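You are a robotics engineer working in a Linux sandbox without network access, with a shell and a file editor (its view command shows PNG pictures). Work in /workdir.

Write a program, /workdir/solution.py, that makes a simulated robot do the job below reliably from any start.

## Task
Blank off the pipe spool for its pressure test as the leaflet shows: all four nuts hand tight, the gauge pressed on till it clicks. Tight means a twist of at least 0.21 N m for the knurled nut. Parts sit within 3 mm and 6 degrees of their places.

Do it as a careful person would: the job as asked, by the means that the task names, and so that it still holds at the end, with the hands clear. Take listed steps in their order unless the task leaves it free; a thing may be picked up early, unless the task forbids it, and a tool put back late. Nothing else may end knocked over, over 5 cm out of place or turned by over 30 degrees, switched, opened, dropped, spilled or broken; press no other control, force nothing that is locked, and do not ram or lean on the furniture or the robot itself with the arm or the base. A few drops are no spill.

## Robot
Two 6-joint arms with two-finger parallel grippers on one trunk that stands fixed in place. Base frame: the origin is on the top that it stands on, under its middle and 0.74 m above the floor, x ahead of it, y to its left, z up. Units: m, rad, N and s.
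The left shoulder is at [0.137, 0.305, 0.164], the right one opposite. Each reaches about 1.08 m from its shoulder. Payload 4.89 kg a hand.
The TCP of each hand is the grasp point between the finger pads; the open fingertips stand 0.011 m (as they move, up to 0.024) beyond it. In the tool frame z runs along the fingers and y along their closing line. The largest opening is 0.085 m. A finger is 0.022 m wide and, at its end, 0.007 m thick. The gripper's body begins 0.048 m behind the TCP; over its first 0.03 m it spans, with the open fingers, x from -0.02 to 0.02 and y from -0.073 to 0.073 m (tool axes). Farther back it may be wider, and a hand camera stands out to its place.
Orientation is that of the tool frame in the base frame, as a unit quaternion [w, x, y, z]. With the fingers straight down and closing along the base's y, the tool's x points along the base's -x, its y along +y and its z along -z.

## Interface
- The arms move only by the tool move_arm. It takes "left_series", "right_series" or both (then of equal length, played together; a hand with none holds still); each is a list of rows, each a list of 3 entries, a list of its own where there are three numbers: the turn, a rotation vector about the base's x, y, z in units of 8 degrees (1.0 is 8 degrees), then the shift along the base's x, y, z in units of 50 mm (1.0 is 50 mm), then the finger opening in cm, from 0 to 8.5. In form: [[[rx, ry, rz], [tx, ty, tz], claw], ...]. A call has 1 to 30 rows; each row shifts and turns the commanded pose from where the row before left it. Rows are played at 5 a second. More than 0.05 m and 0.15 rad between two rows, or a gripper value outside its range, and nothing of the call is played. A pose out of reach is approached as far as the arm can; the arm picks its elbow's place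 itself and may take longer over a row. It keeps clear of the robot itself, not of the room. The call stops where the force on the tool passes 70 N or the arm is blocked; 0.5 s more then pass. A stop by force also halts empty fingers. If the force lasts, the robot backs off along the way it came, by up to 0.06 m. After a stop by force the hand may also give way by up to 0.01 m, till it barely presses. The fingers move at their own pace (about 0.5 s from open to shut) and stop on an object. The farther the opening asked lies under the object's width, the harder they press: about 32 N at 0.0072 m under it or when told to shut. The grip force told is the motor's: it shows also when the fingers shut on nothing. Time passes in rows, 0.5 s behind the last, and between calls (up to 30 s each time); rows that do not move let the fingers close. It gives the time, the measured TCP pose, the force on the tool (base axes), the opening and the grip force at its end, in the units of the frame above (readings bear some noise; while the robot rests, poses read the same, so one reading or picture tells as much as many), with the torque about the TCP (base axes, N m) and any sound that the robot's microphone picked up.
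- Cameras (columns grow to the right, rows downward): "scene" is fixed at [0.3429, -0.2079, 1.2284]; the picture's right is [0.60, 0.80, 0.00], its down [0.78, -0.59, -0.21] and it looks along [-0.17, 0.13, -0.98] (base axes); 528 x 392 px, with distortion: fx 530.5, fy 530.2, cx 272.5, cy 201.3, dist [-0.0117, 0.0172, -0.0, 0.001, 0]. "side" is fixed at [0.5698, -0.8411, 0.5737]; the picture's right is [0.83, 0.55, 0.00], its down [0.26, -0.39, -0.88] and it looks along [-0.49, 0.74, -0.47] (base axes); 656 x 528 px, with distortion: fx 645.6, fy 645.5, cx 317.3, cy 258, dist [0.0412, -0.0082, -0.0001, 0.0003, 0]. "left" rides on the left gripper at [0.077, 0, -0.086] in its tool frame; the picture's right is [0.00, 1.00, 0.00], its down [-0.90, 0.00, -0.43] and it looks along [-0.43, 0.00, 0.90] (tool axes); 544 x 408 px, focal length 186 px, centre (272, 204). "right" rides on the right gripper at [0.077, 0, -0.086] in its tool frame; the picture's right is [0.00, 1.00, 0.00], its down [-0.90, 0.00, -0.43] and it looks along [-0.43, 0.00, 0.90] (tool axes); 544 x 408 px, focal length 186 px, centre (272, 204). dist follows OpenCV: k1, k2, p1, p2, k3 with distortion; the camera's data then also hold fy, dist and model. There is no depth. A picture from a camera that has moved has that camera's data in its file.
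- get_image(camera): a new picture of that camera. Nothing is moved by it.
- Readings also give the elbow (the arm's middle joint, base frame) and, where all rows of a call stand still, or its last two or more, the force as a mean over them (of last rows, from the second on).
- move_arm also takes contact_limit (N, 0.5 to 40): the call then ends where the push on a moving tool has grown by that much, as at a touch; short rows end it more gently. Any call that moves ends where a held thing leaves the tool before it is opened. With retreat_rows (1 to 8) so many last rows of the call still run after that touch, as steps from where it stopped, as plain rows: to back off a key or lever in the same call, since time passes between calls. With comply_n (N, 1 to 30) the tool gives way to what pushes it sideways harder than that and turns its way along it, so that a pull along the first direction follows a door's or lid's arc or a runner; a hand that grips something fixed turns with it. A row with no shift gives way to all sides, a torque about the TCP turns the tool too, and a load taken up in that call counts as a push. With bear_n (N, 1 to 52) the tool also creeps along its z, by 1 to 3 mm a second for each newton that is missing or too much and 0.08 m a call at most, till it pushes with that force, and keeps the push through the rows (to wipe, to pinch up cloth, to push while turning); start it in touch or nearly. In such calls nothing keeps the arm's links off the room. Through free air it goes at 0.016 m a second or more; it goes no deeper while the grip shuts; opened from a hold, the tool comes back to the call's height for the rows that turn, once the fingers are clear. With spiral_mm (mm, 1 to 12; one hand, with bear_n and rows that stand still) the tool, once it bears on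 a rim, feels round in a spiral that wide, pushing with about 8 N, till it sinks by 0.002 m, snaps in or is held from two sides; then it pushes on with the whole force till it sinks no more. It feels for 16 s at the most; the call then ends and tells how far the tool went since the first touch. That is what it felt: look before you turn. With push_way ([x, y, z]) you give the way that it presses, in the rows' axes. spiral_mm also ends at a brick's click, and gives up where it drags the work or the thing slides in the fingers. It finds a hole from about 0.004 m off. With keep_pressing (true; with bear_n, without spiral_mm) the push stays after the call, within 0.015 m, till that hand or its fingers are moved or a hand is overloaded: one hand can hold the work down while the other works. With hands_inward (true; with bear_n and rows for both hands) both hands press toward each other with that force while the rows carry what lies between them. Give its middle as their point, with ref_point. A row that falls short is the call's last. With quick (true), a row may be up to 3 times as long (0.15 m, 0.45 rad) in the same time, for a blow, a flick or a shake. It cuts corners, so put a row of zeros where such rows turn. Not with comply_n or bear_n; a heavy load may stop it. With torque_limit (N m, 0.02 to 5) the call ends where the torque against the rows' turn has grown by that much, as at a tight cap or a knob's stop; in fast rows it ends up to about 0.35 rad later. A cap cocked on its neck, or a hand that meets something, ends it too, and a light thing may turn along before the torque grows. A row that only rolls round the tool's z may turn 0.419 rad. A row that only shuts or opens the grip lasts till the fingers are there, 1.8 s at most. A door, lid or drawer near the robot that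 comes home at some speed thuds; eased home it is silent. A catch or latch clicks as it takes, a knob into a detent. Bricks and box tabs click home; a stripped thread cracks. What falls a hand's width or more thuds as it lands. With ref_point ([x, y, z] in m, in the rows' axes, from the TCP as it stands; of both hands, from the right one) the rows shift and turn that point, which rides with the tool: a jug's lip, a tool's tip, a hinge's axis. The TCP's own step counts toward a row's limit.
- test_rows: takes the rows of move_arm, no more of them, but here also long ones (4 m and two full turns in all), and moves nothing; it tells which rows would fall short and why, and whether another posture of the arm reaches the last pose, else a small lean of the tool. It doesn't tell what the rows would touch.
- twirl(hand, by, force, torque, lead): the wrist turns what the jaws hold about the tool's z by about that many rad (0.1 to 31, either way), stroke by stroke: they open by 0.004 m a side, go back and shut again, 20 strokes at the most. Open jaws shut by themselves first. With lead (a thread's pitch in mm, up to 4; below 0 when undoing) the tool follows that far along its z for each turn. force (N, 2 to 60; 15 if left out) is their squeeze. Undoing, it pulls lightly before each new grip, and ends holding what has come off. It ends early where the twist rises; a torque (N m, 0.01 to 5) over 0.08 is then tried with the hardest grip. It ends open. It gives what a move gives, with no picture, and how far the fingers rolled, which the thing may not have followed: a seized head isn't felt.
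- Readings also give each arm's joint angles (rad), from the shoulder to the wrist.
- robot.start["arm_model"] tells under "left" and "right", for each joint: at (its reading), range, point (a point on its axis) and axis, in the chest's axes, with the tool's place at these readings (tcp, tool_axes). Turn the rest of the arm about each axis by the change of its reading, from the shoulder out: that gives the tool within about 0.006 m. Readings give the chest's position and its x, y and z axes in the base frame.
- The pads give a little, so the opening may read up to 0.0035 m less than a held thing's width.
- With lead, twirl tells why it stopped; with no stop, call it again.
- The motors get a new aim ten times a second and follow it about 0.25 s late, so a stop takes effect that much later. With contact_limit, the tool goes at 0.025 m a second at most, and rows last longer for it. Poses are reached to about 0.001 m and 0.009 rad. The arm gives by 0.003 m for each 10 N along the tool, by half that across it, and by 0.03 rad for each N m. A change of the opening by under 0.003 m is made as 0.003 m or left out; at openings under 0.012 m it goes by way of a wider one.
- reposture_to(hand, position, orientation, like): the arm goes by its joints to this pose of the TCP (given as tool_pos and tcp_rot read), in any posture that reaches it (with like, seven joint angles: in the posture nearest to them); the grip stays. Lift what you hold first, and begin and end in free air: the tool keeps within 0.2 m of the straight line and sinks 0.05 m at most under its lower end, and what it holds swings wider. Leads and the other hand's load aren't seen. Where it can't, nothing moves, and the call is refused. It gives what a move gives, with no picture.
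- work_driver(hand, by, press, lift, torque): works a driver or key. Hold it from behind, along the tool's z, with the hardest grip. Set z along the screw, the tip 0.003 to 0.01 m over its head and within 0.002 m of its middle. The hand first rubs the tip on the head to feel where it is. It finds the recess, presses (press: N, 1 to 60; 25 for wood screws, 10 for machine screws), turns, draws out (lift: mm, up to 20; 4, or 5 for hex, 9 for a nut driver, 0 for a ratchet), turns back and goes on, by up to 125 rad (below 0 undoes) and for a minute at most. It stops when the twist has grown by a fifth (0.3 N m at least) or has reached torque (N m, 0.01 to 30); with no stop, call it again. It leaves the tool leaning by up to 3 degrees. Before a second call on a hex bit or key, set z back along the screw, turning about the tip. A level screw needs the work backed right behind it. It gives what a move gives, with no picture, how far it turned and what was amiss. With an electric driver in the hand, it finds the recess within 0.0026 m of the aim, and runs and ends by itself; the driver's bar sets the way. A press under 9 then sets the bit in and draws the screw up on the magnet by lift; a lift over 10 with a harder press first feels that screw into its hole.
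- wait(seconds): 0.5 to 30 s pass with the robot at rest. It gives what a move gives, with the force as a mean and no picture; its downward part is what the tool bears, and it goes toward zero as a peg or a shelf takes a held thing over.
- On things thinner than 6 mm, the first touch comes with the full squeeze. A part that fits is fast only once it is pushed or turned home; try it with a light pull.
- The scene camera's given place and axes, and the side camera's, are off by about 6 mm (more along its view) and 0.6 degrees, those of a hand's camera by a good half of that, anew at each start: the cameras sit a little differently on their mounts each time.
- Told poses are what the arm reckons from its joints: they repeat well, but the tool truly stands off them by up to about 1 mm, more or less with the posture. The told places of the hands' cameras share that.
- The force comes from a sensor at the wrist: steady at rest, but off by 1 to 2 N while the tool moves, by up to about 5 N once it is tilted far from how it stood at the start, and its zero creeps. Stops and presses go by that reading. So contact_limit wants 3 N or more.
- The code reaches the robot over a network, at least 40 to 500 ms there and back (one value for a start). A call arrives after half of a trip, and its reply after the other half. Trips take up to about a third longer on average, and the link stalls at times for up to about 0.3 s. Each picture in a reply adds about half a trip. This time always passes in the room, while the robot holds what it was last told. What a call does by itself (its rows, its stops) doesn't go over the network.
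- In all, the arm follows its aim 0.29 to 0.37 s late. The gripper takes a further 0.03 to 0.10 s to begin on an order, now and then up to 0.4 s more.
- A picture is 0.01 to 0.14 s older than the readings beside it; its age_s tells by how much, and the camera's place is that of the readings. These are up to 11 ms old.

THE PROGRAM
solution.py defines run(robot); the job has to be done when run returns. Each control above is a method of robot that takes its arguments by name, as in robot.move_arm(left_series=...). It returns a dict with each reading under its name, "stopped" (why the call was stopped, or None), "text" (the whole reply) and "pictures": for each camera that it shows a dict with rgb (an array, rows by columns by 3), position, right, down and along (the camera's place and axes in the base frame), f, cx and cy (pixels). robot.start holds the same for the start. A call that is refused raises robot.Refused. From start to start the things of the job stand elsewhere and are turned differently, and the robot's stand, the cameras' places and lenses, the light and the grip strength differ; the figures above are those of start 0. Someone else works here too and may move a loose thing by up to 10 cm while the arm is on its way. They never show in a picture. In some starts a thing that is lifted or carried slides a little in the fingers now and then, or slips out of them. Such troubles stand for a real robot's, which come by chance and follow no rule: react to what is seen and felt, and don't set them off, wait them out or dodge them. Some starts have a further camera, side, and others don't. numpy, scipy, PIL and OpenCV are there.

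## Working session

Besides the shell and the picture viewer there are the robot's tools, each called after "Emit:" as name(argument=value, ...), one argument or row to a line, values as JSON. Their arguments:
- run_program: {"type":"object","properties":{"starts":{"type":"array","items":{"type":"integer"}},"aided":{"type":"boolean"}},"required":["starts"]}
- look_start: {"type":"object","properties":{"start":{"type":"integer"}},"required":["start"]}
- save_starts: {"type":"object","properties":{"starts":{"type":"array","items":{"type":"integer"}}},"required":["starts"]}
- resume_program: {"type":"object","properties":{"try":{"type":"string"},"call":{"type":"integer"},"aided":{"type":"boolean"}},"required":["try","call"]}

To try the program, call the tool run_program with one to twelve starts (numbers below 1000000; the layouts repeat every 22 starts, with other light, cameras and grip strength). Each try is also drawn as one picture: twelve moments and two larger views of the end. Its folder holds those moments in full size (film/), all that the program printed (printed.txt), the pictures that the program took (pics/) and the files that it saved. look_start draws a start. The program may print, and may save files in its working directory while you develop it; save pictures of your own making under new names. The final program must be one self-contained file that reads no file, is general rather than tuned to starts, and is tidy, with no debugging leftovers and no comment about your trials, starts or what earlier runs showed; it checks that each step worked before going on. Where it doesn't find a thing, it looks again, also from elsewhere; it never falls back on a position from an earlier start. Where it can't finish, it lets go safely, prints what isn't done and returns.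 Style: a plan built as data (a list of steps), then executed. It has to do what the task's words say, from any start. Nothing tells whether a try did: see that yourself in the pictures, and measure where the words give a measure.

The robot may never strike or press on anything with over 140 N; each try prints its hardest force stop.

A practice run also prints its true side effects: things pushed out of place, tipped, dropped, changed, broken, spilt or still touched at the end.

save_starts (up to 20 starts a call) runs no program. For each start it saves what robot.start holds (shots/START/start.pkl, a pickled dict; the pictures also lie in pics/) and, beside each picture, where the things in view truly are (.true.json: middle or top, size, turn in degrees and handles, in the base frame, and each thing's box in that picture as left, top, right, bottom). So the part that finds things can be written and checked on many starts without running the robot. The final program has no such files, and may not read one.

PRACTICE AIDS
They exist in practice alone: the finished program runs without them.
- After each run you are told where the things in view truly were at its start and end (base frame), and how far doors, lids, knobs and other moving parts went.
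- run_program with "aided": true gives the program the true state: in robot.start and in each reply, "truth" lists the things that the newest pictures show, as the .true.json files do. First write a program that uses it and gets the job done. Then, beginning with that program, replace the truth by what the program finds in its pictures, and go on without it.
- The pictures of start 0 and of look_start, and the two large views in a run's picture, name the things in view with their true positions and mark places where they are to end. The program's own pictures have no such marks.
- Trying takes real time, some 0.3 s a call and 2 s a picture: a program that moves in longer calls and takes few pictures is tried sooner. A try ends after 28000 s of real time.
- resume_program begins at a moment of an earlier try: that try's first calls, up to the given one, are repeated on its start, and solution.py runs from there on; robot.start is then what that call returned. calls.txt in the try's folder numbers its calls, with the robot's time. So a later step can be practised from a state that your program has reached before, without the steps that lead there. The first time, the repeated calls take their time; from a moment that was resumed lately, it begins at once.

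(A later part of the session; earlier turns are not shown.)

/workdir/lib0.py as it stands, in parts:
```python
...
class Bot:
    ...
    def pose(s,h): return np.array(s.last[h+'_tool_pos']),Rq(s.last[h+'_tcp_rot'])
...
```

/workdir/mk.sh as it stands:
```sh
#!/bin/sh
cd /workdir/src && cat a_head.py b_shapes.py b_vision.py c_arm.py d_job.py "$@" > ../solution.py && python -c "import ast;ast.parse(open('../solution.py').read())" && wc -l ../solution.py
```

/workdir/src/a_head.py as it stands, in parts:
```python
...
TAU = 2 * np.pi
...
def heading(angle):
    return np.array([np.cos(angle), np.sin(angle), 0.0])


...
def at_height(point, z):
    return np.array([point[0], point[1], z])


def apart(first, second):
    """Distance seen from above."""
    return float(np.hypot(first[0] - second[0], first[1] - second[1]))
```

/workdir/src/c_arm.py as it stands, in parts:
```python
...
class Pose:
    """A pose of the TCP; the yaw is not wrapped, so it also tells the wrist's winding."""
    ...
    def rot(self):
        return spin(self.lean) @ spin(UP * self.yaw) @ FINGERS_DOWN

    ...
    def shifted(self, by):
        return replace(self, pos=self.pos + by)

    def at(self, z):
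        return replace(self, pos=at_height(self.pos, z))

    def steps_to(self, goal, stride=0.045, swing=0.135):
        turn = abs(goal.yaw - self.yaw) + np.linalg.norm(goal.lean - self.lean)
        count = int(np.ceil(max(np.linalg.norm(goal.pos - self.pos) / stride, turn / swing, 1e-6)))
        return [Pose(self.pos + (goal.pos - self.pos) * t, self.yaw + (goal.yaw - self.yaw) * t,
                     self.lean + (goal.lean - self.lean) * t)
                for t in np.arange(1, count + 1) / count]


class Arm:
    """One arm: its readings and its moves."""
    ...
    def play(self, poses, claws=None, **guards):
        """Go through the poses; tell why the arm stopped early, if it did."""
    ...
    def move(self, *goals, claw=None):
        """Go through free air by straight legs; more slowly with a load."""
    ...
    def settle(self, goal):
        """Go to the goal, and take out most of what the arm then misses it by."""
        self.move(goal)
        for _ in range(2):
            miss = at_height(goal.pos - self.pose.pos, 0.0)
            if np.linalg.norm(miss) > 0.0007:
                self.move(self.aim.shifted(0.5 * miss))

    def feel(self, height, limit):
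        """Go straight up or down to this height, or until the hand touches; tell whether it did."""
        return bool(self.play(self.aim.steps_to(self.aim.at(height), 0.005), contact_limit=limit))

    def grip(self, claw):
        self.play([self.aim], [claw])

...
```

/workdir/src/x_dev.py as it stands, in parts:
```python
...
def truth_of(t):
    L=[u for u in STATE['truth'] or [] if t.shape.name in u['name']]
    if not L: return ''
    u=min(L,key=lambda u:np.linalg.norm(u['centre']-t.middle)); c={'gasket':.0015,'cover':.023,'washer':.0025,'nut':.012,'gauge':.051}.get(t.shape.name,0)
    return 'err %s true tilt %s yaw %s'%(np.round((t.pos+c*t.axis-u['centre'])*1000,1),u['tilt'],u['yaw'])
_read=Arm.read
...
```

```bash
cd /workdir && awk '$2>275 && $2<286' runs/022_start9/calls.txt | tr '\n' ';'; cat > src/x_t1.py <<'E'

def run(robot):
    a=Arm(robot,'left'); a.claw=0.022
    home=Pose(np.array([0.18536,0.11536,0.1205]),a.pose.yaw)
    def truth():
        r=robot.get_image(camera='left')
        t=min([t for t in r['truth'] if 'washer' in t['name']],key=lambda t:apart(t['centre'],home.pos))
        return np.round((np.array(t['centre'])-at_height(home.pos,0))*1000),t['tilt']
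    for x,y in [(1.3,0),(-1.8,0),(0,1.5),(0,-1.5),(2.2,0),(-2.7,0),(0,2.5),(1.5,1.5),(3.2,0),(0,-3.5),(-4,0),(4.5,0)]:
        p=home.shifted(home.rot@(x/1000,y/1000,0))
        a.move(a.aim.at(0.145)); a.settle(p.at(0.143))
        s=a.play(a.aim.steps_to(a.aim.at(0.115),0.002),contact_limit=3.0); z=a.pose.pos[2]; t0=truth()
        a.grip(0.036); t1=truth(); a.grip(0.042); a.move(a.aim.at(0.15)); t2=truth()
        print(x,y,round(z,4),t0,t1,t2,flush=True)
        if t2[0][2]>100: 
            a.settle(home.at(0.15)); a.feel(0.119,4); a.move(a.aim.at(0.15)); t2=truth(); print(' again',t2)
            if t2[0][2]>100: break
        a.settle(home.at(0.15)); a.feel(0.1205,5); a.grip(0.022)
E
./mk.sh x_t1.py
```

```text
171 276.3 s move_arm;172 276.5 s get_image;173 277.6 s move_arm;174 279.9 s move_arm;175 281.1 s move_arm;176 282.3 s move_arm;177 282.6 s test_rows;178 282.8 s test_rows;179 283.8 s move_arm;180 285.4 s move_arm;181 285.6 s get_image;1454 ../solution.py
```

Emit:
resume_program(
  try="022_start9",
  call=172,
  aided=true,
)

```text
start 9: the program ran to its end; ended at 290 s after 14 calls; force stops 0; side effects: none; picture: runs/023_start9/film.png
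truly, at the start (base frame, m): fibre gasket middle [0.214, 0.278, 0.018], turned -93.0 degrees; test cover middle [0.036, 0.236, 0.023], turned -62.0 degrees; thick washer middle [0.073, -0.087, 0.021], turned -90.0 degrees; thick washer middle [0.073, -0.149, 0.021], turned -90.0 degrees; thick washer middle [0.073, -0.211, 0.021], turned -90.0 degrees; thick washer middle [0.073, -0.273, 0.021], turned -90.0 degrees; knurled nut middle [0.136, -0.09, 0.02], turned -91.0 degrees; knurled nut middle [0.131, -0.146, 0.02], turned -107.0 degrees; knurled nut middle [0.126, -0.222, 0.02], turned -93.0 degrees; knurled nut middle [0.175, -0.23, 0.02], turned -104.0 degrees; pressure gauge middle [0.199, -0.15, 0.059], turned -90.0 degrees; leaflet middle [0.372, -0.058, 0.133], turned -89.0 degrees
truly, at the end (base frame, m): fibre gasket middle [0.149, 0.079, 0.083], turned -93.0 degrees; test cover middle [0.15, 0.08, 0.107], turned -90.0 degrees; thick washer middle [0.187, 0.117, 0.111], turned -16.0 degrees; thick washer middle [0.073, -0.149, 0.021], turned -90.0 degrees; thick washer middle [0.073, -0.211, 0.021], turned -90.0 degrees; thick washer middle [0.073, -0.273, 0.021], turned -90.0 degrees; knurled nut middle [0.136, -0.09, 0.02], turned -91.0 degrees; knurled nut middle [0.131, -0.146, 0.02], turned -107.0 degrees; knurled nut middle [0.126, -0.222, 0.02], turned -93.0 degrees; knurled nut middle [0.175, -0.23, 0.02], turned -104.0 degrees; pressure gauge middle [0.199, -0.15, 0.059], turned -90.0 degrees; leaflet middle [0.372, -0.058, 0.133], turned -89.0 degrees
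1.3 0 0.1358 (array([  2.,   2., 116.]), 1) (array([  2.,   2., 111.]), 41) (array([  2.,   2., 111.]), 41)
 again (array([  2.,   2., 111.]), 41)
```

```bash
cd /workdir && cat > src/x_t1.py <<'E'

def run(robot):
    a=Arm(robot,'left'); a.claw=0.022
    home=Pose(np.array([0.1845,0.1148,0.1205]),a.pose.yaw)
    def truth():
        r=robot.get_image(camera='left')
        t=min([t for t in r['truth'] if 'washer' in t['name']],key=lambda t:apart(t['centre'],home.pos))
        return (np.round(home.rot.T@(np.array(t['centre'])-[0.18536,0.11536,0])*1000,1)).tolist(),t['tilt']
    for x,y in [(0,0),(1.4,0),(-1.4,0),(0,1.4),(0,-1.4),(2.2,0),(-2.2,0),(0,2.2),(1.5,-1.5)]:
        p=home.shifted(home.rot@(x/1000,y/1000,0))
        a.move(a.aim.at(0.145)); a.settle(p.at(0.143)); t0=truth()
        s=a.play(a.aim.steps_to(a.aim.at(0.115),0.002),contact_limit=3.0); z=a.pose.pos[2]; t1=truth()
        print(x,y,t0,round(z,4),t1,flush=True)
        if z>0.123:
            c=a.aim
            P=[c.shifted(r*heading(k*TAU/8)) for k in range(28) for r in [0.0005+0.0018*k/28]]+[c,c]
            a.play(P,bear_n=3.0); a.aim=a.pose
            print('   wiggle',np.round(a.pose.pos,4),a.force,truth(),a.text[:150].replace('\n','|'))
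            a.play([a.aim]*10,bear_n=4.0,comply_n=1.5); a.aim=a.pose
            print('   sink',np.round(a.pose.pos,4),a.force,truth())
E
./mk.sh x_t1.py
```

```text
1456 ../solution.py
```

Emit:
resume_program(
  try="022_start9",
  call=172,
  aided=true,
)

```text
start 9: the program ran to its end; ended at 391 s after 73 calls; force stops 0; side effects: spool cover is still touched; spool washer0 is still touched; picture: runs/024_start9/film.png
truly, at the start (base frame, m): fibre gasket middle [0.214, 0.278, 0.018], turned -93.0 degrees; test cover middle [0.036, 0.236, 0.023], turned -62.0 degrees; thick washer middle [0.073, -0.087, 0.021], turned -90.0 degrees; thick washer middle [0.073, -0.149, 0.021], turned -90.0 degrees; thick washer middle [0.073, -0.211, 0.021], turned -90.0 degrees; thick washer middle [0.073, -0.273, 0.021], turned -90.0 degrees; knurled nut middle [0.136, -0.09, 0.02], turned -91.0 degrees; knurled nut middle [0.131, -0.146, 0.02], turned -107.0 degrees; knurled nut middle [0.126, -0.222, 0.02], turned -93.0 degrees; knurled nut middle [0.175, -0.23, 0.02], turned -104.0 degrees; pressure gauge middle [0.199, -0.15, 0.059], turned -90.0 degrees; leaflet middle [0.372, -0.058, 0.133], turned -89.0 degrees
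truly, at the end (base frame, m): test cover middle [0.15, 0.08, 0.107], turned -90.0 degrees; thick washer middle [0.185, 0.116, 0.1], turned -7.0 degrees; thick washer middle [0.073, -0.149, 0.021], turned -90.0 degrees; thick washer middle [0.073, -0.211, 0.021], turned -90.0 degrees; thick washer middle [0.073, -0.273, 0.021], turned -90.0 degrees; knurled nut middle [0.136, -0.09, 0.02], turned -91.0 degrees; knurled nut middle [0.131, -0.146, 0.02], turned -107.0 degrees; knurled nut middle [0.126, -0.222, 0.02], turned -93.0 degrees; knurled nut middle [0.175, -0.23, 0.02], turned -104.0 degrees; pressure gauge middle [0.199, -0.15, 0.059], turned -90.0 degrees; leaflet middle [0.372, -0.058, 0.133], turned -89.0 degrees
([-1.3, -0.6, -115.0], 1)
   wiggle [0.1835 0.1147 0.135 ] [1.8 1.1 2.4] ([-1.3, -0.6, -115.0], 1) clock: 299.8|left_tool_pos: [0.1835, 0.1147, 0.135]|left_tcp_rot: [-0.001, 0.944, 0.33, 0.0]|left_ft_force: [1.8, 1.1, 2.4]|left_ft_torque: [0.04, -0.
   sink [0.1844 0.1148 0.1293] [ 0.   0.2 -0.2] ([-0.5, 0.1, -110.0], 1)
0 1.4 ([-0.3, 1.5, -123.0], 1) 0.1344 ([-1.1, 0.8, -115.0], 1)
   wiggle [0.1849 0.1142 0.1195] [-2.   2.4  4.2] ([-1.1, 0.8, -100.0], 1) clock: 314.5|left_tool_pos: [0.1849, 0.1142, 0.1195]|left_tcp_rot: [0.0, 0.944, 0.33, 0.002]|left_ft_force: [-2.0, 2.4, 4.2]|left_ft_torque: [0.08, 0.
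   sink [0.1849 0.1142 0.1195] [-0.2  1.1  3.4] ([-1.1, 0.8, -100.0], 1)
0 -1.4 ([-0.7, -1.3, -123.0], 1) 0.1344 ([-0.7, -1.3, -115.0], 1)
   wiggle [0.1842 0.1158 0.122 ] [ 3.4 -0.7  1.2] ([0.1, -0.7, -102.0], 1) clock: 329.2|left_tool_pos: [0.1842, 0.1158, 0.122]|left_tcp_rot: [0.001, 0.944, 0.33, 0.0]|left_ft_force: [3.4, -0.7, 1.2]|left_ft_torque: [-0.08, -0
   sink [0.1844 0.1154 0.1196] [-0.9  0.8  3.1] ([0.1, -0.7, -100.0], 1)
2.2 0 ([1.5, -0.9, -122.0], 1) 0.1343 ([0.9, -0.1, -115.0], 1)
   wiggle [0.1858 0.1157 0.1223] [-2.5 -0.9  0.3] ([0.9, -0.1, -103.0], 1) clock: 343.7|left_tool_pos: [0.1858, 0.1157, 0.1223]|left_tcp_rot: [-0.002, 0.944, 0.33, 0.0]|left_ft_force: [-2.5, -0.9, 0.3]|left_ft_torque: [-0.06,
   sink [0.1856 0.1157 0.1195] [-1.4  0.6  3.6] ([0.9, -0.1, -100.0], 1)
-2.2 0 ([-3.3, 0.4, -122.0], 1) 0.1358 ([-3.3, 0.4, -116.0], 1)
   wiggle [0.1822 0.1134 0.1358] [-0.8 -0.3  3.3] ([-3.3, 0.4, -116.0], 1) clock: 358.1|left_tool_pos: [0.1822, 0.1134, 0.1358]|left_tcp_rot: [0.001, 0.944, 0.331, -0.002]|left_ft_force: [-0.8, -0.3, 3.3]|left_ft_torque: [0.0
   sink [0.1823 0.1133 0.1358] [-0.7  0.5  3.1] ([-3.3, 0.4, -116.0], 1)
0 2.2 ([-1.0, 2.2, -123.0], 1) 0.1352 ([-0.3, 1.5, -115.0], 1)
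   wiggle [0.1854 0.1142 0.1309] [-2.7  3.3  0.6] ([0.3, 0.7, -111.0], 1) clock: 372.6|left_tool_pos: [0.1854, 0.1142, 0.1309]|left_tcp_rot: [0.0, 0.944, 0.331, 0.001]|left_ft_force: [-2.7, 3.3, 0.6]|left_ft_torque: [0.06, -
   sink [0.1855 0.1142 0.1213] [-0.2  0.4  0.4] ([0.3, 0.7, -102.0], 1)
1.5 -1.5 ([0.7, -1.5, -123.0], 1) 0.1343 ([0.1, -0.7, -114.0], 1)
   wiggle [0.1849 0.116  0.1229] [ 2.5 -4.2  1.6] ([0.1, -0.7, -103.0], 1) clock: 387.5|left_tool_pos: [0.1849, 0.116, 0.1229]|left_tcp_rot: [-0.001, 0.944, 0.33, 0.0]|left_ft_force: [2.5, -4.2, 1.6]|left_ft_torque: [-0.09, -
   sink [0.1849 0.1157 0.1196] [-1.2  1.   4.1] ([0.1, -0.7, -100.0], 1)
```

```bash
cd /workdir && f(){ cut -c1-165 | sed -e 's/true tilt/tt/; s/yaw [-0-9.]*$//'; }; echo == 16; grep -B8 -m1 "nut does not go on" runs/022_start16/say.txt | f;  grep -B3 -A9 -m1 "cover is not where" runs/022_start16/say.txt | f; echo == 17;  sed -n '/set the gauge on/,$p' runs/022_start17/say.txt | f | head -34; echo; grep -h -A14 "lay the gasket" runs/022_*/say.txt | grep -E "held|feel 0.09" | cut -c10-120 | paste - - | sed -e 's/  */ /g' | cut -c1-150
```

```text
== 16
 961/1173   stroke [ 0.0641 -0.0448  0.1337] y1.81 l0 [-0.6  1.4 -0.5] -0.02 stopped in row 6 (right hand): the torque grew by the amount
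 962/1175   grip 0.0367 0.0368
 963/1176 put nut 4 on
 987/1204   scan #73 2.4s nut(0.0571 0.2448 0.0249 t0 y0 s0.34)
 987/1204   close nut(0.0571 0.2448 0.0249 t0 y0 s0.34) err [-0.9 -1.2 -0.1] tt 0 
 995/1211   feel 0.0399 False [0.0566 0.2448 0.0396] y2.21 l0 [ 0.2  0.6 -0.1]
 996/1213   grip 0.022 0.0293
1003/1227   held #74 [ 2.4  0.2 14.9] tw -21 s0.17 err [-1.  -0.6 -0.4] tt 0 
1003/1227 !! Trouble('the nut does not go on') @ ['put_on', 'seat'] [ 0.1336 -0.117   0.1612] y2.34 l0
 128/ 145   shows #12 True gasket(0.1007 -0.0781 0.0836 t0 y-0 s0.38) err [-1.1 -0.2  0. ] tt 0 
 128/ 145 put the cover on
 150/ 168   scan #15 1.8s
 150/ 168 !! Trouble('the cover is not where it was') @ ['put_on', 'fetch', 'pick', 'close_up'] [ 0.1984 -0.3077  0.0959] y-2.79 l-0
 150/ 168 get clear
 153/ 170   grip 0.068 0.0679
 154/ 171 put the cover on
 163/ 182   shows #17 False cover(0.1010 -0.0792 0.1055 t0 y-0 s0.00) err [-171.1  186.8   84. ] tt 0 
 175/ 203   scan #19 8.6s cover(0.2711 -0.2652 0.0212 t0 y22 s0.45)
 203/ 231   scan #22 2.0s cover(0.2712 -0.2648 0.0211 t0 y-1 s0.40)
 203/ 231   close cover(0.2712 -0.2648 0.0213 t0 y22 s0.54) err [0.2 1.2 0.3] tt 0 
 213/ 238   feel 0.0383 False [ 0.271  -0.2644  0.039 ] y0.37 l0 [-0.3  0.   0. ]
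 214/ 242   grip 0.0 0.0241
== 17
1016/1463 set the gauge on
1035/1496   scan #71 9.2s gauge(0.1987 -0.1503 0.0806 t1 y-180 s0.25)
1035/1496   close gauge(0.1987 -0.1503 0.0806 t1 y-180 s0.25) err [-0.1 -0.3  2.1] tt 0 
1050/1508   feel 0.0871 False [ 0.1989 -0.1501  0.0867] y0.00 l0 [ 0.1 -0.6 -0.2]
1052/1510   grip 0.0 0.0628
1054/1513 !! Trouble('the left arm was held up: stopped in row 4 (left hand): the held thing left the tool; the commanded pose is now the measured one') @ ['put_on',
1054/1513 get clear
1056/1514   grip 0.085 0.0848
1057/1516 set the gauge on
1065/1524   shows #73 False gauge(0.1493 0.0834 0.1850 t0 y-180 s0.02) err [-49.6 230.3 108. ] tt 0 
1074/1538   scan #75 3.1s gauge(0.1988 -0.1501 0.0803 t1 y-180 s0.29) peg(0.0723 -0.2113 0.0160 t0 y0 s0.45) peg(0.0723 -0.0871 0.0160 t0 y0 s0.43) peg(0.0724 -0.149
1094/1564   scan #78 8.3s gauge(0.1986 -0.1500 0.0802 t1 y-179 s0.24)
1094/1564   close gauge(0.1986 -0.1500 0.0802 t1 y-179 s0.24) err [-0.1  0.   1.7] tt 0 
1110/1576   feel 0.0867 False [ 0.1983 -0.1504  0.0867] y0.02 l0 [-0.2 -0.6 -0.6]
1111/1578   grip 0.0 0.0628
1116/1586   held #79 [-0.6 -0.1  6.8] tw -0 s0.32 err [-0.3 -0.2  1.7] tt 1 
1121/1593   feel 0.1883 True [0.1487 0.0802 0.1944] y-0.01 l-0 [ 0.7  0.1 -2.4]
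1122/1595   grip 0.085 0.0852
1125/1599   shows #80 True gauge(0.1506 0.0805 0.1847 t0 y180 s0.17) err [-0.6  0.3 -0. ] tt 0 
1125/1599 press the gauge home
1131/1605   feel 0.193 False [0.1497 0.0804 0.193 ] y-0.00 l-0 [-0.7 -0.3 -0.6]
1133/1611   grip 0.0 0.0628
1134/1614   push 0.1933 [-0.9  0.9  6.8]
1135/1618   push 0.1932 [-2.2  2.5 15.3]
1137/1622     heard: snap
1137/1622   push 0.1919 [-2.2  5.5 21.6]
1139/1628   push 0.192 [-0.6  0.7 -0.8]
1139/1628   feel 0.198 True [0.1499 0.0806 0.192 ] y-0.00 l0 [-0.6  0.7 -0.8]
1140/1630   grip 0.0708 0.0716
1141/1631 stand clear
1142/1632   grip 0.0796 0.0796

 held #11 [-0.3 33.3 20.2] tw -0 s0.41 err [ 0.1 -1.2 -0. ] true tilt 0 yaw 83.0	 feel 0.0982 True [ 0.1055 -0.0475 0.1053] y-3.25 l0 [0.8 0.3 1.1]
 held #11 [-0.5 32.9 20.4] tw -0 s0.41 err [0.2 0.7 0.4] true tilt 0 yaw -92.0	 feel 0.0984 True [0.1497 0.0459 0.1047] y0.00 l0 [0.8 0. 1.4]
 held #11 [-0.9 32.7 20. ] tw -1 s0.43 err [-0.2 -0.1 0.6] true tilt 0 yaw 90.0	 feel 0.098 True [ 0.1511 -0.0481 0.1055] y-3.12 l0 [0.2 0.2 1.4]
 held #11 [-0.6 33.3 20.8] tw -0 s0.50 err [-0.1 0.5 0.3] true tilt 0 yaw -94.0	 feel 0.0988 True [0.1488 0.0467 0.105 ] y-0.01 l0 [-0.3 -0.6 1.4]
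 held #11 [-0.7 33.2 20.6] tw -0 s0.38 err [-0.4 -0.5 0.5] true tilt 1 yaw 82.0	 feel 0.0986 True [ 0.1042 -0.0463 0.1047] y-3.25 l-0 [0. 0.4 1.3]
 held #11 [-0.2 33.3 20.7] tw 0 s0.44 err [ 0.5 1.4 -0.5] true tilt 2 yaw -82.0	 feel 0.0987 True [0.1495 0.0469 0.1059] y-0.00 l-0 [ 1. 1.1 -0.6]
 held #11 [-1. 33.4 20.4] tw -0 s0.41 err [0.4 0. 0.8] true tilt 0 yaw -96.0	 feel 0.0984 True [0.1491 0.0459 0.1044] y0.00 l0 [0.4 0.5 1.1]
 held #11 [-0.5 33.5 20.7] tw -0 s0.32 err [-0.6 -0.9 -0.5] true tilt 1 yaw 83.0	 feel 0.0987 True [ 0.1047 -0.0467 0.1049] y-3.25 l0 [ 0. -0.4 2.3]
 held #11 [-0.5 33.4 20. ] tw -0 s0.45 err [-0.3 -1.4 -0.3] true tilt 0 yaw 90.0	 feel 0.098 True [ 0.1494 -0.047 0.1048] y-3.12 l0 [-0.3 -0.8 1.4]
 held #11 [-0.4 33.5 20.7] tw -0 s0.37 err [-0.1 0.5 -0.2] true tilt 1 yaw -89.0	 feel 0.0987 True [0.1486 0.0467 0.1048] y0.00 l-0 [0.4 0.2 1.5]
 held #11 [-0.1 33.4 20.5] tw -0 s0.41 err [0.6 0.1 0.5] true tilt 0 yaw 100.0	 feel 0.0985 True [ 0.067 -0.0808 0.105 ] y-1.56 l-0 [0.2 0. 1.4]
 held #11 [ 0. 33.6 20.5] tw -0 s0.44 err [0. 0.5 0.6] true tilt 0 yaw -93.0	 feel 0.0985 True [0.1491 0.0466 0.1051] y0.00 l0 [ 0. -0.3 0.3]
```

```bash
cd /workdir && cat mk.sh && wc -l src/* && cat src/a_head.py src/b_shapes.py
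```

```text
#!/bin/sh
cd /workdir/src && cat a_head.py b_shapes.py b_vision.py c_arm.py d_job.py "$@" > ../solution.py && python -c "import ast;ast.parse(open('../solution.py').read())" && wc -l ../solution.py
   57 src/a_head.py
  172 src/b_shapes.py
  298 src/b_vision.py
  284 src/c_arm.py
  625 src/d_job.py
  170 src/x_aided.py
   64 src/x_dev.py
   48 src/x_drop.py
   20 src/x_t1.py
 1738 total
"""Blank off a pipe spool: gasket, cover, four washers, four nuts, gauge.

Everything is found with the hand cameras.  Units: m, rad, N; base frame.
"""
from copy import copy
from dataclasses import dataclass, field, replace
from itertools import groupby, product

import cv2
import numpy as np
from scipy.ndimage import maximum_filter
from scipy.spatial.transform import Rotation

UP = np.array([0.0, 0.0, 1.0])
TAU = 2 * np.pi


class Trouble(Exception):
    """A step did not turn out as it should."""


def spin(vector):
    return Rotation.from_rotvec(vector).as_matrix()


def turn_between(first, second):
    return Rotation.from_matrix(second @ first.T).as_rotvec()


def tipping(axis):
    """The shortest turn that takes the vertical to this axis."""
    about = np.cross(UP, axis)
    size = np.linalg.norm(about)
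    return about * (np.arctan2(size, axis[2]) / size if size > 1e-9 else 0.0)


def angle_between(first, second):
    return float(np.arctan2(np.linalg.norm(np.cross(first, second)), first @ second))


def heading(angle):
    return np.array([np.cos(angle), np.sin(angle), 0.0])


def wrap(angle, period=TAU):
    return (angle + period / 2) % period - period / 2


def at_height(point, z):
    return np.array([point[0], point[1], z])


def apart(first, second):
    """Distance seen from above."""
    return float(np.hypot(first[0] - second[0], first[1] - second[1]))



# ---------------------------------------------------------------- the parts

GREY, BRASS, RED, GREEN, BLACK, WHITE = range(6)
BOLT_CIRCLE = [0.05 * heading(angle) for angle in np.radians([45, 225, 135, 315])]


@dataclass
class Tube:
    """A ring or a rod from low to high along its axis; with inner == outer, a hole."""
    low: float
    high: float
    outer: float
    inner: float = 0.0
    tint: int = GREY
    foot: tuple = (0.0, 0.0, 0.0)
    level: bool = False             # its axis is the part's x, not its z
    thin: bool = False              # its flank shows only from well to the side

    @property
    def axes(self):
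        return np.eye(3)[[1, 2, 0]] if self.level else np.eye(3)

    def ring(self, radius, along, spacing):
        """Points round the axis, and their tangents."""
        count = int(np.clip(TAU * radius / spacing, 12, 48))
        turn = np.arange(count)[:, None] * TAU / count
        first, second, axis = self.axes
        return (self.foot + along * axis + radius * (np.cos(turn) * first + np.sin(turn) * second),
                np.cos(turn) * second - np.sin(turn) * first)

    def hull(self, margin=0.0):
        return np.concatenate([self.ring(self.outer + margin, along, 0.01)[0] for along in (self.low, self.high)])


class Shape:
    """A part as a set of tubes; its origin is the middle of its foot, its axis z."""

    def __init__(self, name, middle, tubes, spacing=0.003):
        self.name, self.middle, self.tubes, self.spacing = name, middle, tubes, spacing
        self.rims = [{along: [tube.ring(radius, along, spacing) for radius in {tube.outer, tube.inner} if radius]
                      for along in (tube.low, tube.high)} for tube in tubes]
        solid = [tube for tube in tubes if tube.inner < tube.outer]
        skins = [(tube.ring(radius, along, 2 * spacing)[0], tube.tint) for tube in solid
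                 for radius, along in {((tube.outer + tube.inner) / 2, tube.low),
                                       ((tube.outer + tube.inner) / 2, tube.high),
                                       (tube.outer, (tube.low + tube.high) / 2)}]
        self.skin = np.concatenate([points for points, _ in skins])
        self.tints = np.concatenate([np.full(len(points), tint) for points, tint in skins])
        self.radius = max(tube.outer for tube in tubes)
        self.axes = np.array([tube.axes for tube in solid])
        self.feet = np.array([tube.foot for tube in solid])
        self.sizes = np.array([(t.low, t.high, t.outer, t.inner) for t in solid]) + [2e-4, -2e-4, -2e-4, 2e-4]

    def outline(self, eye):
        """Points and tangents of the rims and flanks that are seen from this place."""
        lines = []
        for tube, rims in zip(self.tubes, self.rims):
            first, second, axis = tube.axes
            a, b, c = tube.axes @ (eye - tube.foot)
            aside = np.hypot(a, b)
            if tube.thin and (tube.high - tube.low) * aside < 0.017 * (aside ** 2 + c ** 2):
                lines += rims[tube.high if c > 0 else tube.low]
                continue
            lines += sum(rims.values(), [])
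            along = np.arange(tube.low + self.spacing / 2, tube.high - 0.001, self.spacing)[:, None]
            for side in (-1, 1) if aside > tube.outer > tube.inner else ():
                turn = np.arctan2(b, a) + side * np.arccos(tube.outer / aside)
                lines.append((tube.foot + along * axis + tube.outer * (np.cos(turn) * first + np.sin(turn) * second),
                              np.tile(axis, (len(along), 1))))
        points, tangents = (np.concatenate(column) for column in zip(*lines))
        seen = ~self.hides(points, eye)
        return points[seen], tangents[seen]

    def facing(self, eye):
        """Points of the surface that are seen from this place, and their tints."""
        seen = ~self.hides(self.skin, eye)
        return self.skin[seen], self.tints[seen]

    def hides(self, points, eye):
        """Which of the points lie behind a tube."""
        start = np.einsum("tij,ptj->ipt", self.axes, points[:, None] - self.feet)
        way = np.einsum("tij,tj->it", self.axes, eye - self.feet)[:, None] - start + 1e-9
        low, high, outer, inner = self.sizes.T
        a, b, c = (way[:2] ** 2).sum(0), (way[:2] * start[:2]).sum(0), (start[:2] ** 2).sum(0)
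        root = np.sqrt(np.maximum(b * b - a * (c - outer ** 2), 0))
        ends = (low - start[2]) / way[2], (high - start[2]) / way[2]
        enter = np.maximum(np.maximum(np.minimum(*ends), (-b - root) / a), 0)
        leave = np.minimum(np.minimum(np.maximum(*ends), (-b + root) / a), 1)
        widest = np.maximum(*(a * t * t + 2 * b * t + c for t in (enter, leave)))
        return ((enter < leave) & (low < high) & ((widest > inner ** 2) | (inner < 0.001))).any(axis=1)


SPOOL = Shape("spool", 0.081, [
    Tube(0.0813, 0.0813, 0.0211, tint=BLACK), Tube(0.079, 0.081, 0.040, thin=True), Tube(0.067, 0.079, 0.065),
    *(Tube(0.080, 0.114, 0.0058, foot=stud) for stud in BOLT_CIRCLE)])
COVERED_SPOOL = Shape("spool", 0.096, [
    Tube(0.084, 0.096, 0.065, tint=RED), Tube(0.096, 0.1135, 0.012), Tube(0.1135, 0.130, 0.0057),
    Tube(0.130, 0.130, 0.0024), *(Tube(0.096, 0.114, 0.0058, foot=stud) for stud in BOLT_CIRCLE)])
GASKET = Shape("gasket", 0.0015, [Tube(0.0, 0.0025, 0.043, 0.0245, GREEN, thin=True)])
COVER = Shape("cover", 0.021, [
    Tube(0.0, 0.012, 0.065, tint=RED), Tube(0.012, 0.0295, 0.012), Tube(0.0295, 0.046, 0.0057),
    Tube(0.046, 0.046, 0.0024, 0.0024),
    *(Tube(0.012, 0.012, 0.0064, 0.0064, foot=hole) for hole in BOLT_CIRCLE)])
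WASHER = Shape("washer", 0.0025, [Tube(0.0, 0.005, 0.015, 0.0061, thin=True)])
NUT = Shape("nut", 0.017, [
    Tube(0.0, 0.011, 0.010, tint=BRASS), Tube(0.011, 0.0235, 0.0148, tint=BRASS),
    Tube(0.0, 0.0, 0.006, tint=BLACK), Tube(0.024, 0.024, 0.006, tint=BLACK)])
GAUGE = Shape("gauge", 0.0705, [
    Tube(-0.0128, 0.0128, 0.0305, foot=(0, 0, 0.0705), level=True),
    Tube(0.0139, 0.0139, 0.028, tint=WHITE, foot=(0, 0, 0.0705), level=True),
    Tube(0.0015, 0.034, 0.012, tint=BRASS), Tube(0.034, 0.042, 0.006, tint=BRASS)])
PEG = Shape("peg", 0.008, [Tube(0.001, 0.010, 0.0094), Tube(0.016, 0.016, 0.0036)])


@dataclass(eq=False)
class Thing:
    """A part at a pose, and how well the pictures bear that out."""
    shape: Shape
    pos: np.ndarray
    rot: np.ndarray = field(default_factory=lambda: np.eye(3))
    score: float = 0.0

    @property
    def axis(self):
        return self.rot[:, 2]

    @property
    def middle(self):
        return self.pos + self.shape.middle * self.axis

    @property
    def foot(self):
        """The height of its lowest point."""
        return float(self.hull()[:, 2].min())

    @property
    def tilt(self):
        return float(np.arccos(np.clip(self.axis[2], -1, 1)))

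    @property
    def yaw(self):
        return float(np.arctan2(self.rot[1, 0], self.rot[0, 0]))

    def world(self, points):
        return self.pos + points @ self.rot.T

    def local(self, points):
        return (points - self.pos) @ self.rot

    def moved(self, shift, turn=(0.0, 0.0, 0.0)):
        """Shifted, and turned about its middle."""
        rot = spin(turn) @ self.rot
        return replace(self, pos=self.middle + shift - self.shape.middle * rot[:, 2], rot=rot)

    def carried(self, pos, rot):
        """The same thing, were its frame of reference put at this pose."""
        return replace(self, pos=pos + rot @ self.pos, rot=rot @ self.rot)

    def hull(self):
        return self.world(np.concatenate([tube.hull() for tube in self.shape.tubes]))

    def posts(self):
        """The thing as upright obstacles: x, y, radius, top, lean."""
        posts = []
        for tube in self.shape.tubes:
            low, high = np.split(self.world(tube.hull()), 2)
            if abs(self.rot[2] @ tube.axes[2]) > 0.97:
                posts.append((*(low + high).mean(0)[:2] / 2, tube.outer, max(*low[:, 2], *high[:, 2]), 0.0))
            else:
                posts += [(x, y, 0.002, z, 0.0) for x, y, z in np.concatenate([low, (low + high) / 2, high])]
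        return posts
```

```bash
cd /workdir && cat src/c_arm.py
```

```text
# ---------------------------------------------------------------- the arms

FINGERS_DOWN = np.diag([-1.0, 1.0, -1.0])
CAMERA = np.array([0.077, 0.0, -0.086])   # in the tool frame
WIDE_OPEN = 0.085
WRIST_RANGE = 2.85
LANE_X, LANE_Y = 0.17, 0.2                # over this lane the hand may turn any way
BAY_X, BAY_FLARE = (-0.05, 0.27), 0.35    # the hand keeps to this funnel where it can
LEVELS = (0.17, 0.205, 0.24, 0.3)         # heights at which the hand travels
NO_LOAD = np.zeros((0, 3))

# The bench and the robot's own trunk as upright obstacles: x, y, radius, top, lean (x for each metre up).
FIXTURES = [(0.0, 0.0, 9.0, -0.001, 0.0), (0.06, -0.42, 0.088, 0.25, 0.0), (0.06, 0.42, 0.088, 0.25, 0.0),
            (0.019, 0.0, 0.022, 0.75, -0.194), (0.0, 0.0, 0.05, 0.06, 0.0), (0.0, 0.0, 0.032, 0.097, 0.0),
            (0.05, 0.0, 0.029, 0.097, 0.0), (-0.07, 0.0, 0.035, 0.11, 0.0)]


def finger_reach(gap):
    """How far the fingertips stand beyond the TCP at this opening."""
    return np.sqrt(0.0575 ** 2 - (0.037 - (WIDE_OPEN - gap) / 2) ** 2) - 0.033


def hand_balls(gap):
    """The hand as balls in the tool frame: x, y, z, radius."""
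    tip = finger_reach(gap)
    balls = [(0.082, 0.0, -0.098, 0.028), (0.05, 0.0, -0.11, 0.025), (0.0, 0.0, -0.25, 0.06)]
    balls += [(0.0, 0.0, z, 0.043) for z in (-0.10, -0.14, -0.19)]
    for side in (-1, 1):
        for back, radius in ((0.004, 0.004), (0.012, 0.0045), (0.022, 0.006)):
            balls += [(x, side * (gap / 2 + radius), tip - back, radius)
                      for x in (radius - 0.011, 0.0, 0.011 - radius)]
        balls += [(0.0, side * (gap / 2 + 0.012), tip - 0.036, 0.013),
                  (0.0, side * (gap / 2 + 0.018), tip - 0.055, 0.017),
                  (0.0, side * (gap / 4 + 0.033), -0.066, 0.02)]
    return np.array(balls)


def clearance(points, posts):
    """The distance of each point from the nearest obstacle."""
    x, y, z = np.moveaxis(points, -1, 0)[..., None]
    px, py, radius, top, lean = np.array(FIXTURES + list(posts)).T
    beside, above = np.hypot(x - px - lean * z, y - py) - radius, z - top
    return np.where((beside > 0) & (above > 0), np.hypot(beside, above), np.maximum(beside, above)).min(axis=-1)


def crowding(gaps):
    """A cost that grows as distances shrink."""
    return float(np.exp(-np.maximum(gaps, -0.03) / 0.005).sum())


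@dataclass
class Pose:
    """A pose of the TCP; the yaw is not wrapped, so it also tells the wrist's winding."""
    pos: np.ndarray
    yaw: float
    lean: np.ndarray = field(default_factory=lambda: np.zeros(3))

    @property
    def rot(self):
        return spin(self.lean) @ spin(UP * self.yaw) @ FINGERS_DOWN

    @property
    def eye(self):
        return self.pos + self.rot @ CAMERA

    def shifted(self, by):
        return replace(self, pos=self.pos + by)

    def at(self, z):
        return replace(self, pos=at_height(self.pos, z))

    def steps_to(self, goal, stride=0.045, swing=0.135):
        turn = abs(goal.yaw - self.yaw) + np.linalg.norm(goal.lean - self.lean)
        count = int(np.ceil(max(np.linalg.norm(goal.pos - self.pos) / stride, turn / swing, 1e-6)))
        return [Pose(self.pos + (goal.pos - self.pos) * t, self.yaw + (goal.yaw - self.yaw) * t,
                     self.lean + (goal.lean - self.lean) * t)
                for t in np.arange(1, count + 1) / count]


class Arm:
    """One arm: its readings and its moves."""

    JOINTS = [0, 1, 3, 4, 5, 6]

    def __init__(self, robot, side):
        self.robot, self.side = robot, side
        model = robot.start["arm_model"][side]
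        chest = np.array(robot.start["chest position"])
        self.zero = np.array(model["at"])[self.JOINTS]
        self.pivots = np.array(model["point"])[self.JOINTS] + chest
        axes = np.array(model["axis"])[self.JOINTS]
        self.axes = axes / np.linalg.norm(axes, axis=1)[:, None]
        self.tool = np.array(model["tcp"]) + chest, np.array(model["tool_axes"]).T
        self.sense = np.sign(self.axes[0, 2])
        self.works_on = -int(np.sign(self.pivots[0, 1]))      # the far side of the bench: +1 left, -1 right
        self.lens = np.zeros(6)         # how its camera sits on the mount; zero until that is learnt
        self.spool = None               # where this arm reckons the spool to be
        self.load = NO_LOAD             # points of what it holds, in the tool frame
        self.claw = WIDE_OPEN
        self.read(robot.start)
        self.aim = self.pose

    def read(self, reply):
        def get(name):
            return np.array(reply[f"{self.side}_{name}"], float)

        self.text = reply["text"]
        self.joints = get("joint angles")[self.JOINTS]
        self.force, self.torque = get("ft_force"), get("ft_torque")
        self.gap = float(get("finger_gap"))
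        rot = Rotation.from_quat(np.roll(get("tcp_rot"), -1)).as_matrix()
        self.pose = self.as_pose(get("tool_pos"), rot, self.joints)

    def look(self):
        picture = self.robot.get_image(camera=self.side)["pictures"][self.side]
        hand = hand_balls(self.gap)
        hand[:, :3] = self.pose.pos + hand[:, :3] @ self.pose.rot.T
        return View(picture, self.lens, hand)

    # Geometry

    def as_pose(self, pos, rot, joints):
        lean = tipping(-rot[:, 2])
        level = spin(-lean) @ rot @ FINGERS_DOWN
        wound = self.sense * (joints[0] - joints[5])
        return Pose(pos, wound + wrap(np.arctan2(level[1, 0], level[0, 0]) - wound), lean)

    def pose_at(self, joints):
        rot, shift = np.eye(3), np.zeros(3)
        for pivot, axis, change in zip(self.pivots, self.axes, joints - self.zero):
            step = spin(axis * change)
            shift, rot = shift + rot @ (pivot - step @ pivot), rot @ step
        return self.as_pose(rot @ self.tool[0] + shift, rot @ self.tool[1], joints)

    def bearing(self, pos):
        """The way that the arm points when its wrist is over this place."""
        way = pos[:2] - self.pivots[0, :2]
        return np.arctan2(way[1], way[0]) - self.sense * np.arcsin(min(1, 0.134 / np.hypot(*way)))

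    def yaws(self, pos, first=0.0, step=0.13):
        """Of the yaws that lie whole steps from the first, those that the wrist allows over this place."""
        low, high = self.bearing(pos) - WRIST_RANGE + 0.1, self.bearing(pos) + WRIST_RANGE - 0.1
        return np.arange(low + (first - low) % step, high, step)

    def wrist(self, pos, rot):
        """The middles of the three housings between the forearm and the hand."""
        last = pos - 0.242 * rot[:, 2]
        across = heading(self.bearing(last) + TAU / 4)
        outward = np.cross(rot[:, 2], across)
        second = last - 0.1 * outward / (np.linalg.norm(outward) + 1e-9)
        return last, second, second - self.sense * 0.127 * across

    def gaps(self, poses, claw, posts):
        """For each part of the hand, its load and the wrist: the least free distance over these poses."""
        hand = hand_balls(claw)
        carried = np.vstack([hand[:, :3], self.load])
        sizes = np.concatenate([hand[:, 3], np.zeros(len(self.load)), [0.05] * 3])
        points = np.array([np.vstack([pose.pos + carried @ rot.T, *self.wrist(pose.pos, rot)])
                           for pose in poses for rot in [pose.rot]])
        inside = np.minimum(points[..., 0] - BAY_X[0], BAY_X[1] - points[..., 0]) + BAY_FLARE * points[..., 2] - sizes
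        return np.minimum(clearance(points, posts) - sizes, np.maximum(inside + 0.01, 0.008 + 0.05 * inside)).min(0)

    def route(self, goal, claw, posts):
        """Up, across (straight or by the lane) and down: the legs, or None if no way is free."""
        def on_lane(pose):
            return replace(pose, pos=np.array([LANE_X, np.clip(pose.pos[1], -LANE_Y, LANE_Y), pose.pos[2]]))

        rated = []
        for level in LEVELS:
            first, last = self.aim.at(max(level, self.aim.pos[2])), goal.at(max(level, goal.pos[2]))
            for legs in ([first, last], [first, on_lane(first), on_lane(last), last]):
                poses = [pose for a, b in zip(legs, legs[1:]) for pose in a.steps_to(b, 0.02, 0.25)]
                gaps = self.gaps(poses, max(claw, self.gap), posts)
                if gaps.min() > 0 and all(abs(pose.yaw - self.bearing(self.wrist(pose.pos, pose.rot)[0]))
                                          < WRIST_RANGE + 0.1 for pose in poses):
                    rated.append((crowding(gaps) + 0.02 * len(self.path([*legs, goal])), [*legs, goal]))
        return next((legs for _, legs in sorted(rated, key=lambda pair: pair[0])[:4] if self.reaches(legs)), None)

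    # Moves

    def rows(self, poses, claws):
        return {self.side + "_series": [[(turn_between(a.rot, b.rot) / np.radians(8)).tolist(),
                                         ((b.pos - a.pos) / 0.05).tolist(), round(100 * float(claw), 3)]
                                        for a, b, claw in zip([self.aim, *poses], poses, claws)]}

    def path(self, goals, stride=0.045, swing=0.135):
        return [pose for a, b in zip([self.aim, *goals], goals) for pose in a.steps_to(b, stride, swing)]

    def reaches(self, goals):
        poses = self.path(goals, 0.2, 0.9)[:30]
        return "fall short" not in self.robot.test_rows(**self.rows(poses, [self.claw] * len(poses)))["text"]

    def play(self, poses, claws=None, **guards):
        """Go through the poses; tell why the arm stopped early, if it did."""
        claws = [self.claw] * len(poses) if claws is None else claws
        for first in range(0, len(poses), 30):
            part = slice(first, first + 30)
            reply = self.robot.move_arm(**self.rows(poses[part], claws[part]), **guards)
            self.read(reply)
            start, self.aim, self.claw = self.aim, poses[part][-1], claws[part][-1]
            if reply["stopped"]:
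                self.aim = self.stopped_at(start, self.aim)
                return reply["stopped"]
        return None

    def stopped_at(self, start, goal):
        """Where the aim is left when a straight move is cut short."""
        way = goal.pos - start.pos
        share = np.clip((self.pose.pos - start.pos) @ way / max(way @ way, 1e-12), 0, 1)
        pos = start.pos + share * way
        if np.linalg.norm(pos - self.pose.pos) > 0.003:
            return self.pose
        still = abs(goal.yaw - start.yaw) < 1e-6
        return Pose(pos, goal.yaw if still else self.pose.yaw, start.lean + share * (goal.lean - start.lean))

    def move(self, *goals, claw=None):
        """Go through free air by straight legs; more slowly with a load."""
        poses = self.path(goals, 0.03 if len(self.load) else 0.045)
        stop = self.play(poses, None if claw is None else [claw] * len(poses))
        miss, twist = self.pose.pos - self.aim.pos, self.pose.yaw - self.aim.yaw
        tilt = self.pose.lean - self.aim.lean
        self.aim = Pose(self.aim.pos + miss - 0.7 * np.clip(miss, -0.0007, 0.0007),
                        self.aim.yaw + twist - 0.8 * np.clip(twist, -0.008, 0.008),
                        self.aim.lean + tilt - 0.8 * np.clip(tilt, -0.008, 0.008))
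        if stop or np.linalg.norm(miss) > 0.012:
            raise Trouble(f"the {self.side} arm was held up: {stop or 'it fell short'}")

    def settle(self, goal):
        """Go to the goal, and take out most of what the arm then misses it by."""
        self.move(goal)
        for _ in range(2):
            miss = at_height(goal.pos - self.pose.pos, 0.0)
            if np.linalg.norm(miss) > 0.0007:
                self.move(self.aim.shifted(0.5 * miss))

    def feel(self, height, limit):
        """Go straight up or down to this height, or until the hand touches; tell whether it did."""
        return bool(self.play(self.aim.steps_to(self.aim.at(height), 0.005), contact_limit=limit))

    def grip(self, claw):
        self.play([self.aim], [claw])

    def travel(self, goal, claw, posts):
        legs = self.route(goal, claw, posts)
        if legs is None:
            raise Trouble(f"the {self.side} arm finds no free way")
        if legs[0].pos[2] > self.aim.pos[2] + 0.01 and claw > self.claw:
            self.move(legs[0])
        self.move(*legs, claw=claw)

    def lift(self, posts, rise):
        """Straight up by the rise, then away from what stands close by, then up to travelling height."""
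        def cost(legs):
            return 10 * apart(legs[0].pos, legs[1].pos) + sum(
                crowding(self.gaps(a.steps_to(b, 0.015), self.gap, posts)) for a, b in zip(legs, legs[1:]))

        clear = self.aim.shifted(rise * UP)
        shifts = [np.zeros(3)] + [size * heading(angle) for size in (0.02, 0.04) for angle in np.arange(8) * TAU / 8]
        ways = sorted(([clear, aside, aside.at(max(aside.pos[2] + 0.03, LEVELS[0]))]
                       for shift in shifts for aside in [clear.shifted(shift + rise * UP)]), key=cost)
        self.move(*next((legs for legs in ways[:4] if self.reaches(legs)), [clear.at(ways[0][2].pos[2])]))

    def swing(self, *postures):
        """Go by the joints through upright postures (base, shoulder, elbow, roll)."""
        poses, joints = [self.aim], self.joints
        for base, shoulder, elbow, roll in postures:
            goal = np.array([base, shoulder, elbow, shoulder + elbow, np.pi / 2, roll])
            count = int(np.abs(goal - joints).max() / 0.055) + 1
            for t in np.arange(1, count + 1) / count:
                poses += poses[-1].steps_to(self.pose_at(joints + (goal - joints) * t), 0.049)
            joints = goal
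        stop = self.play(poses[1:])
        if stop:
            raise Trouble(f"the {self.side} arm was held up: {stop}")

    def leave(self):
        """Swing out, high up, so that the shoulder leaves the bench to the other arm."""
        self.move(self.aim.at(max(self.aim.pos[2], 0.3)))
        self.swing((min(self.joints[0], 0.9), 0.0, 0.8, self.joints[5]), (-2.4, 0.0, 0.7, 0.0))

    def enter(self):
        self.swing((0.0, 0.0, 0.9, 0.0), (0.8, 0.0, 1.2, 0.8))
```

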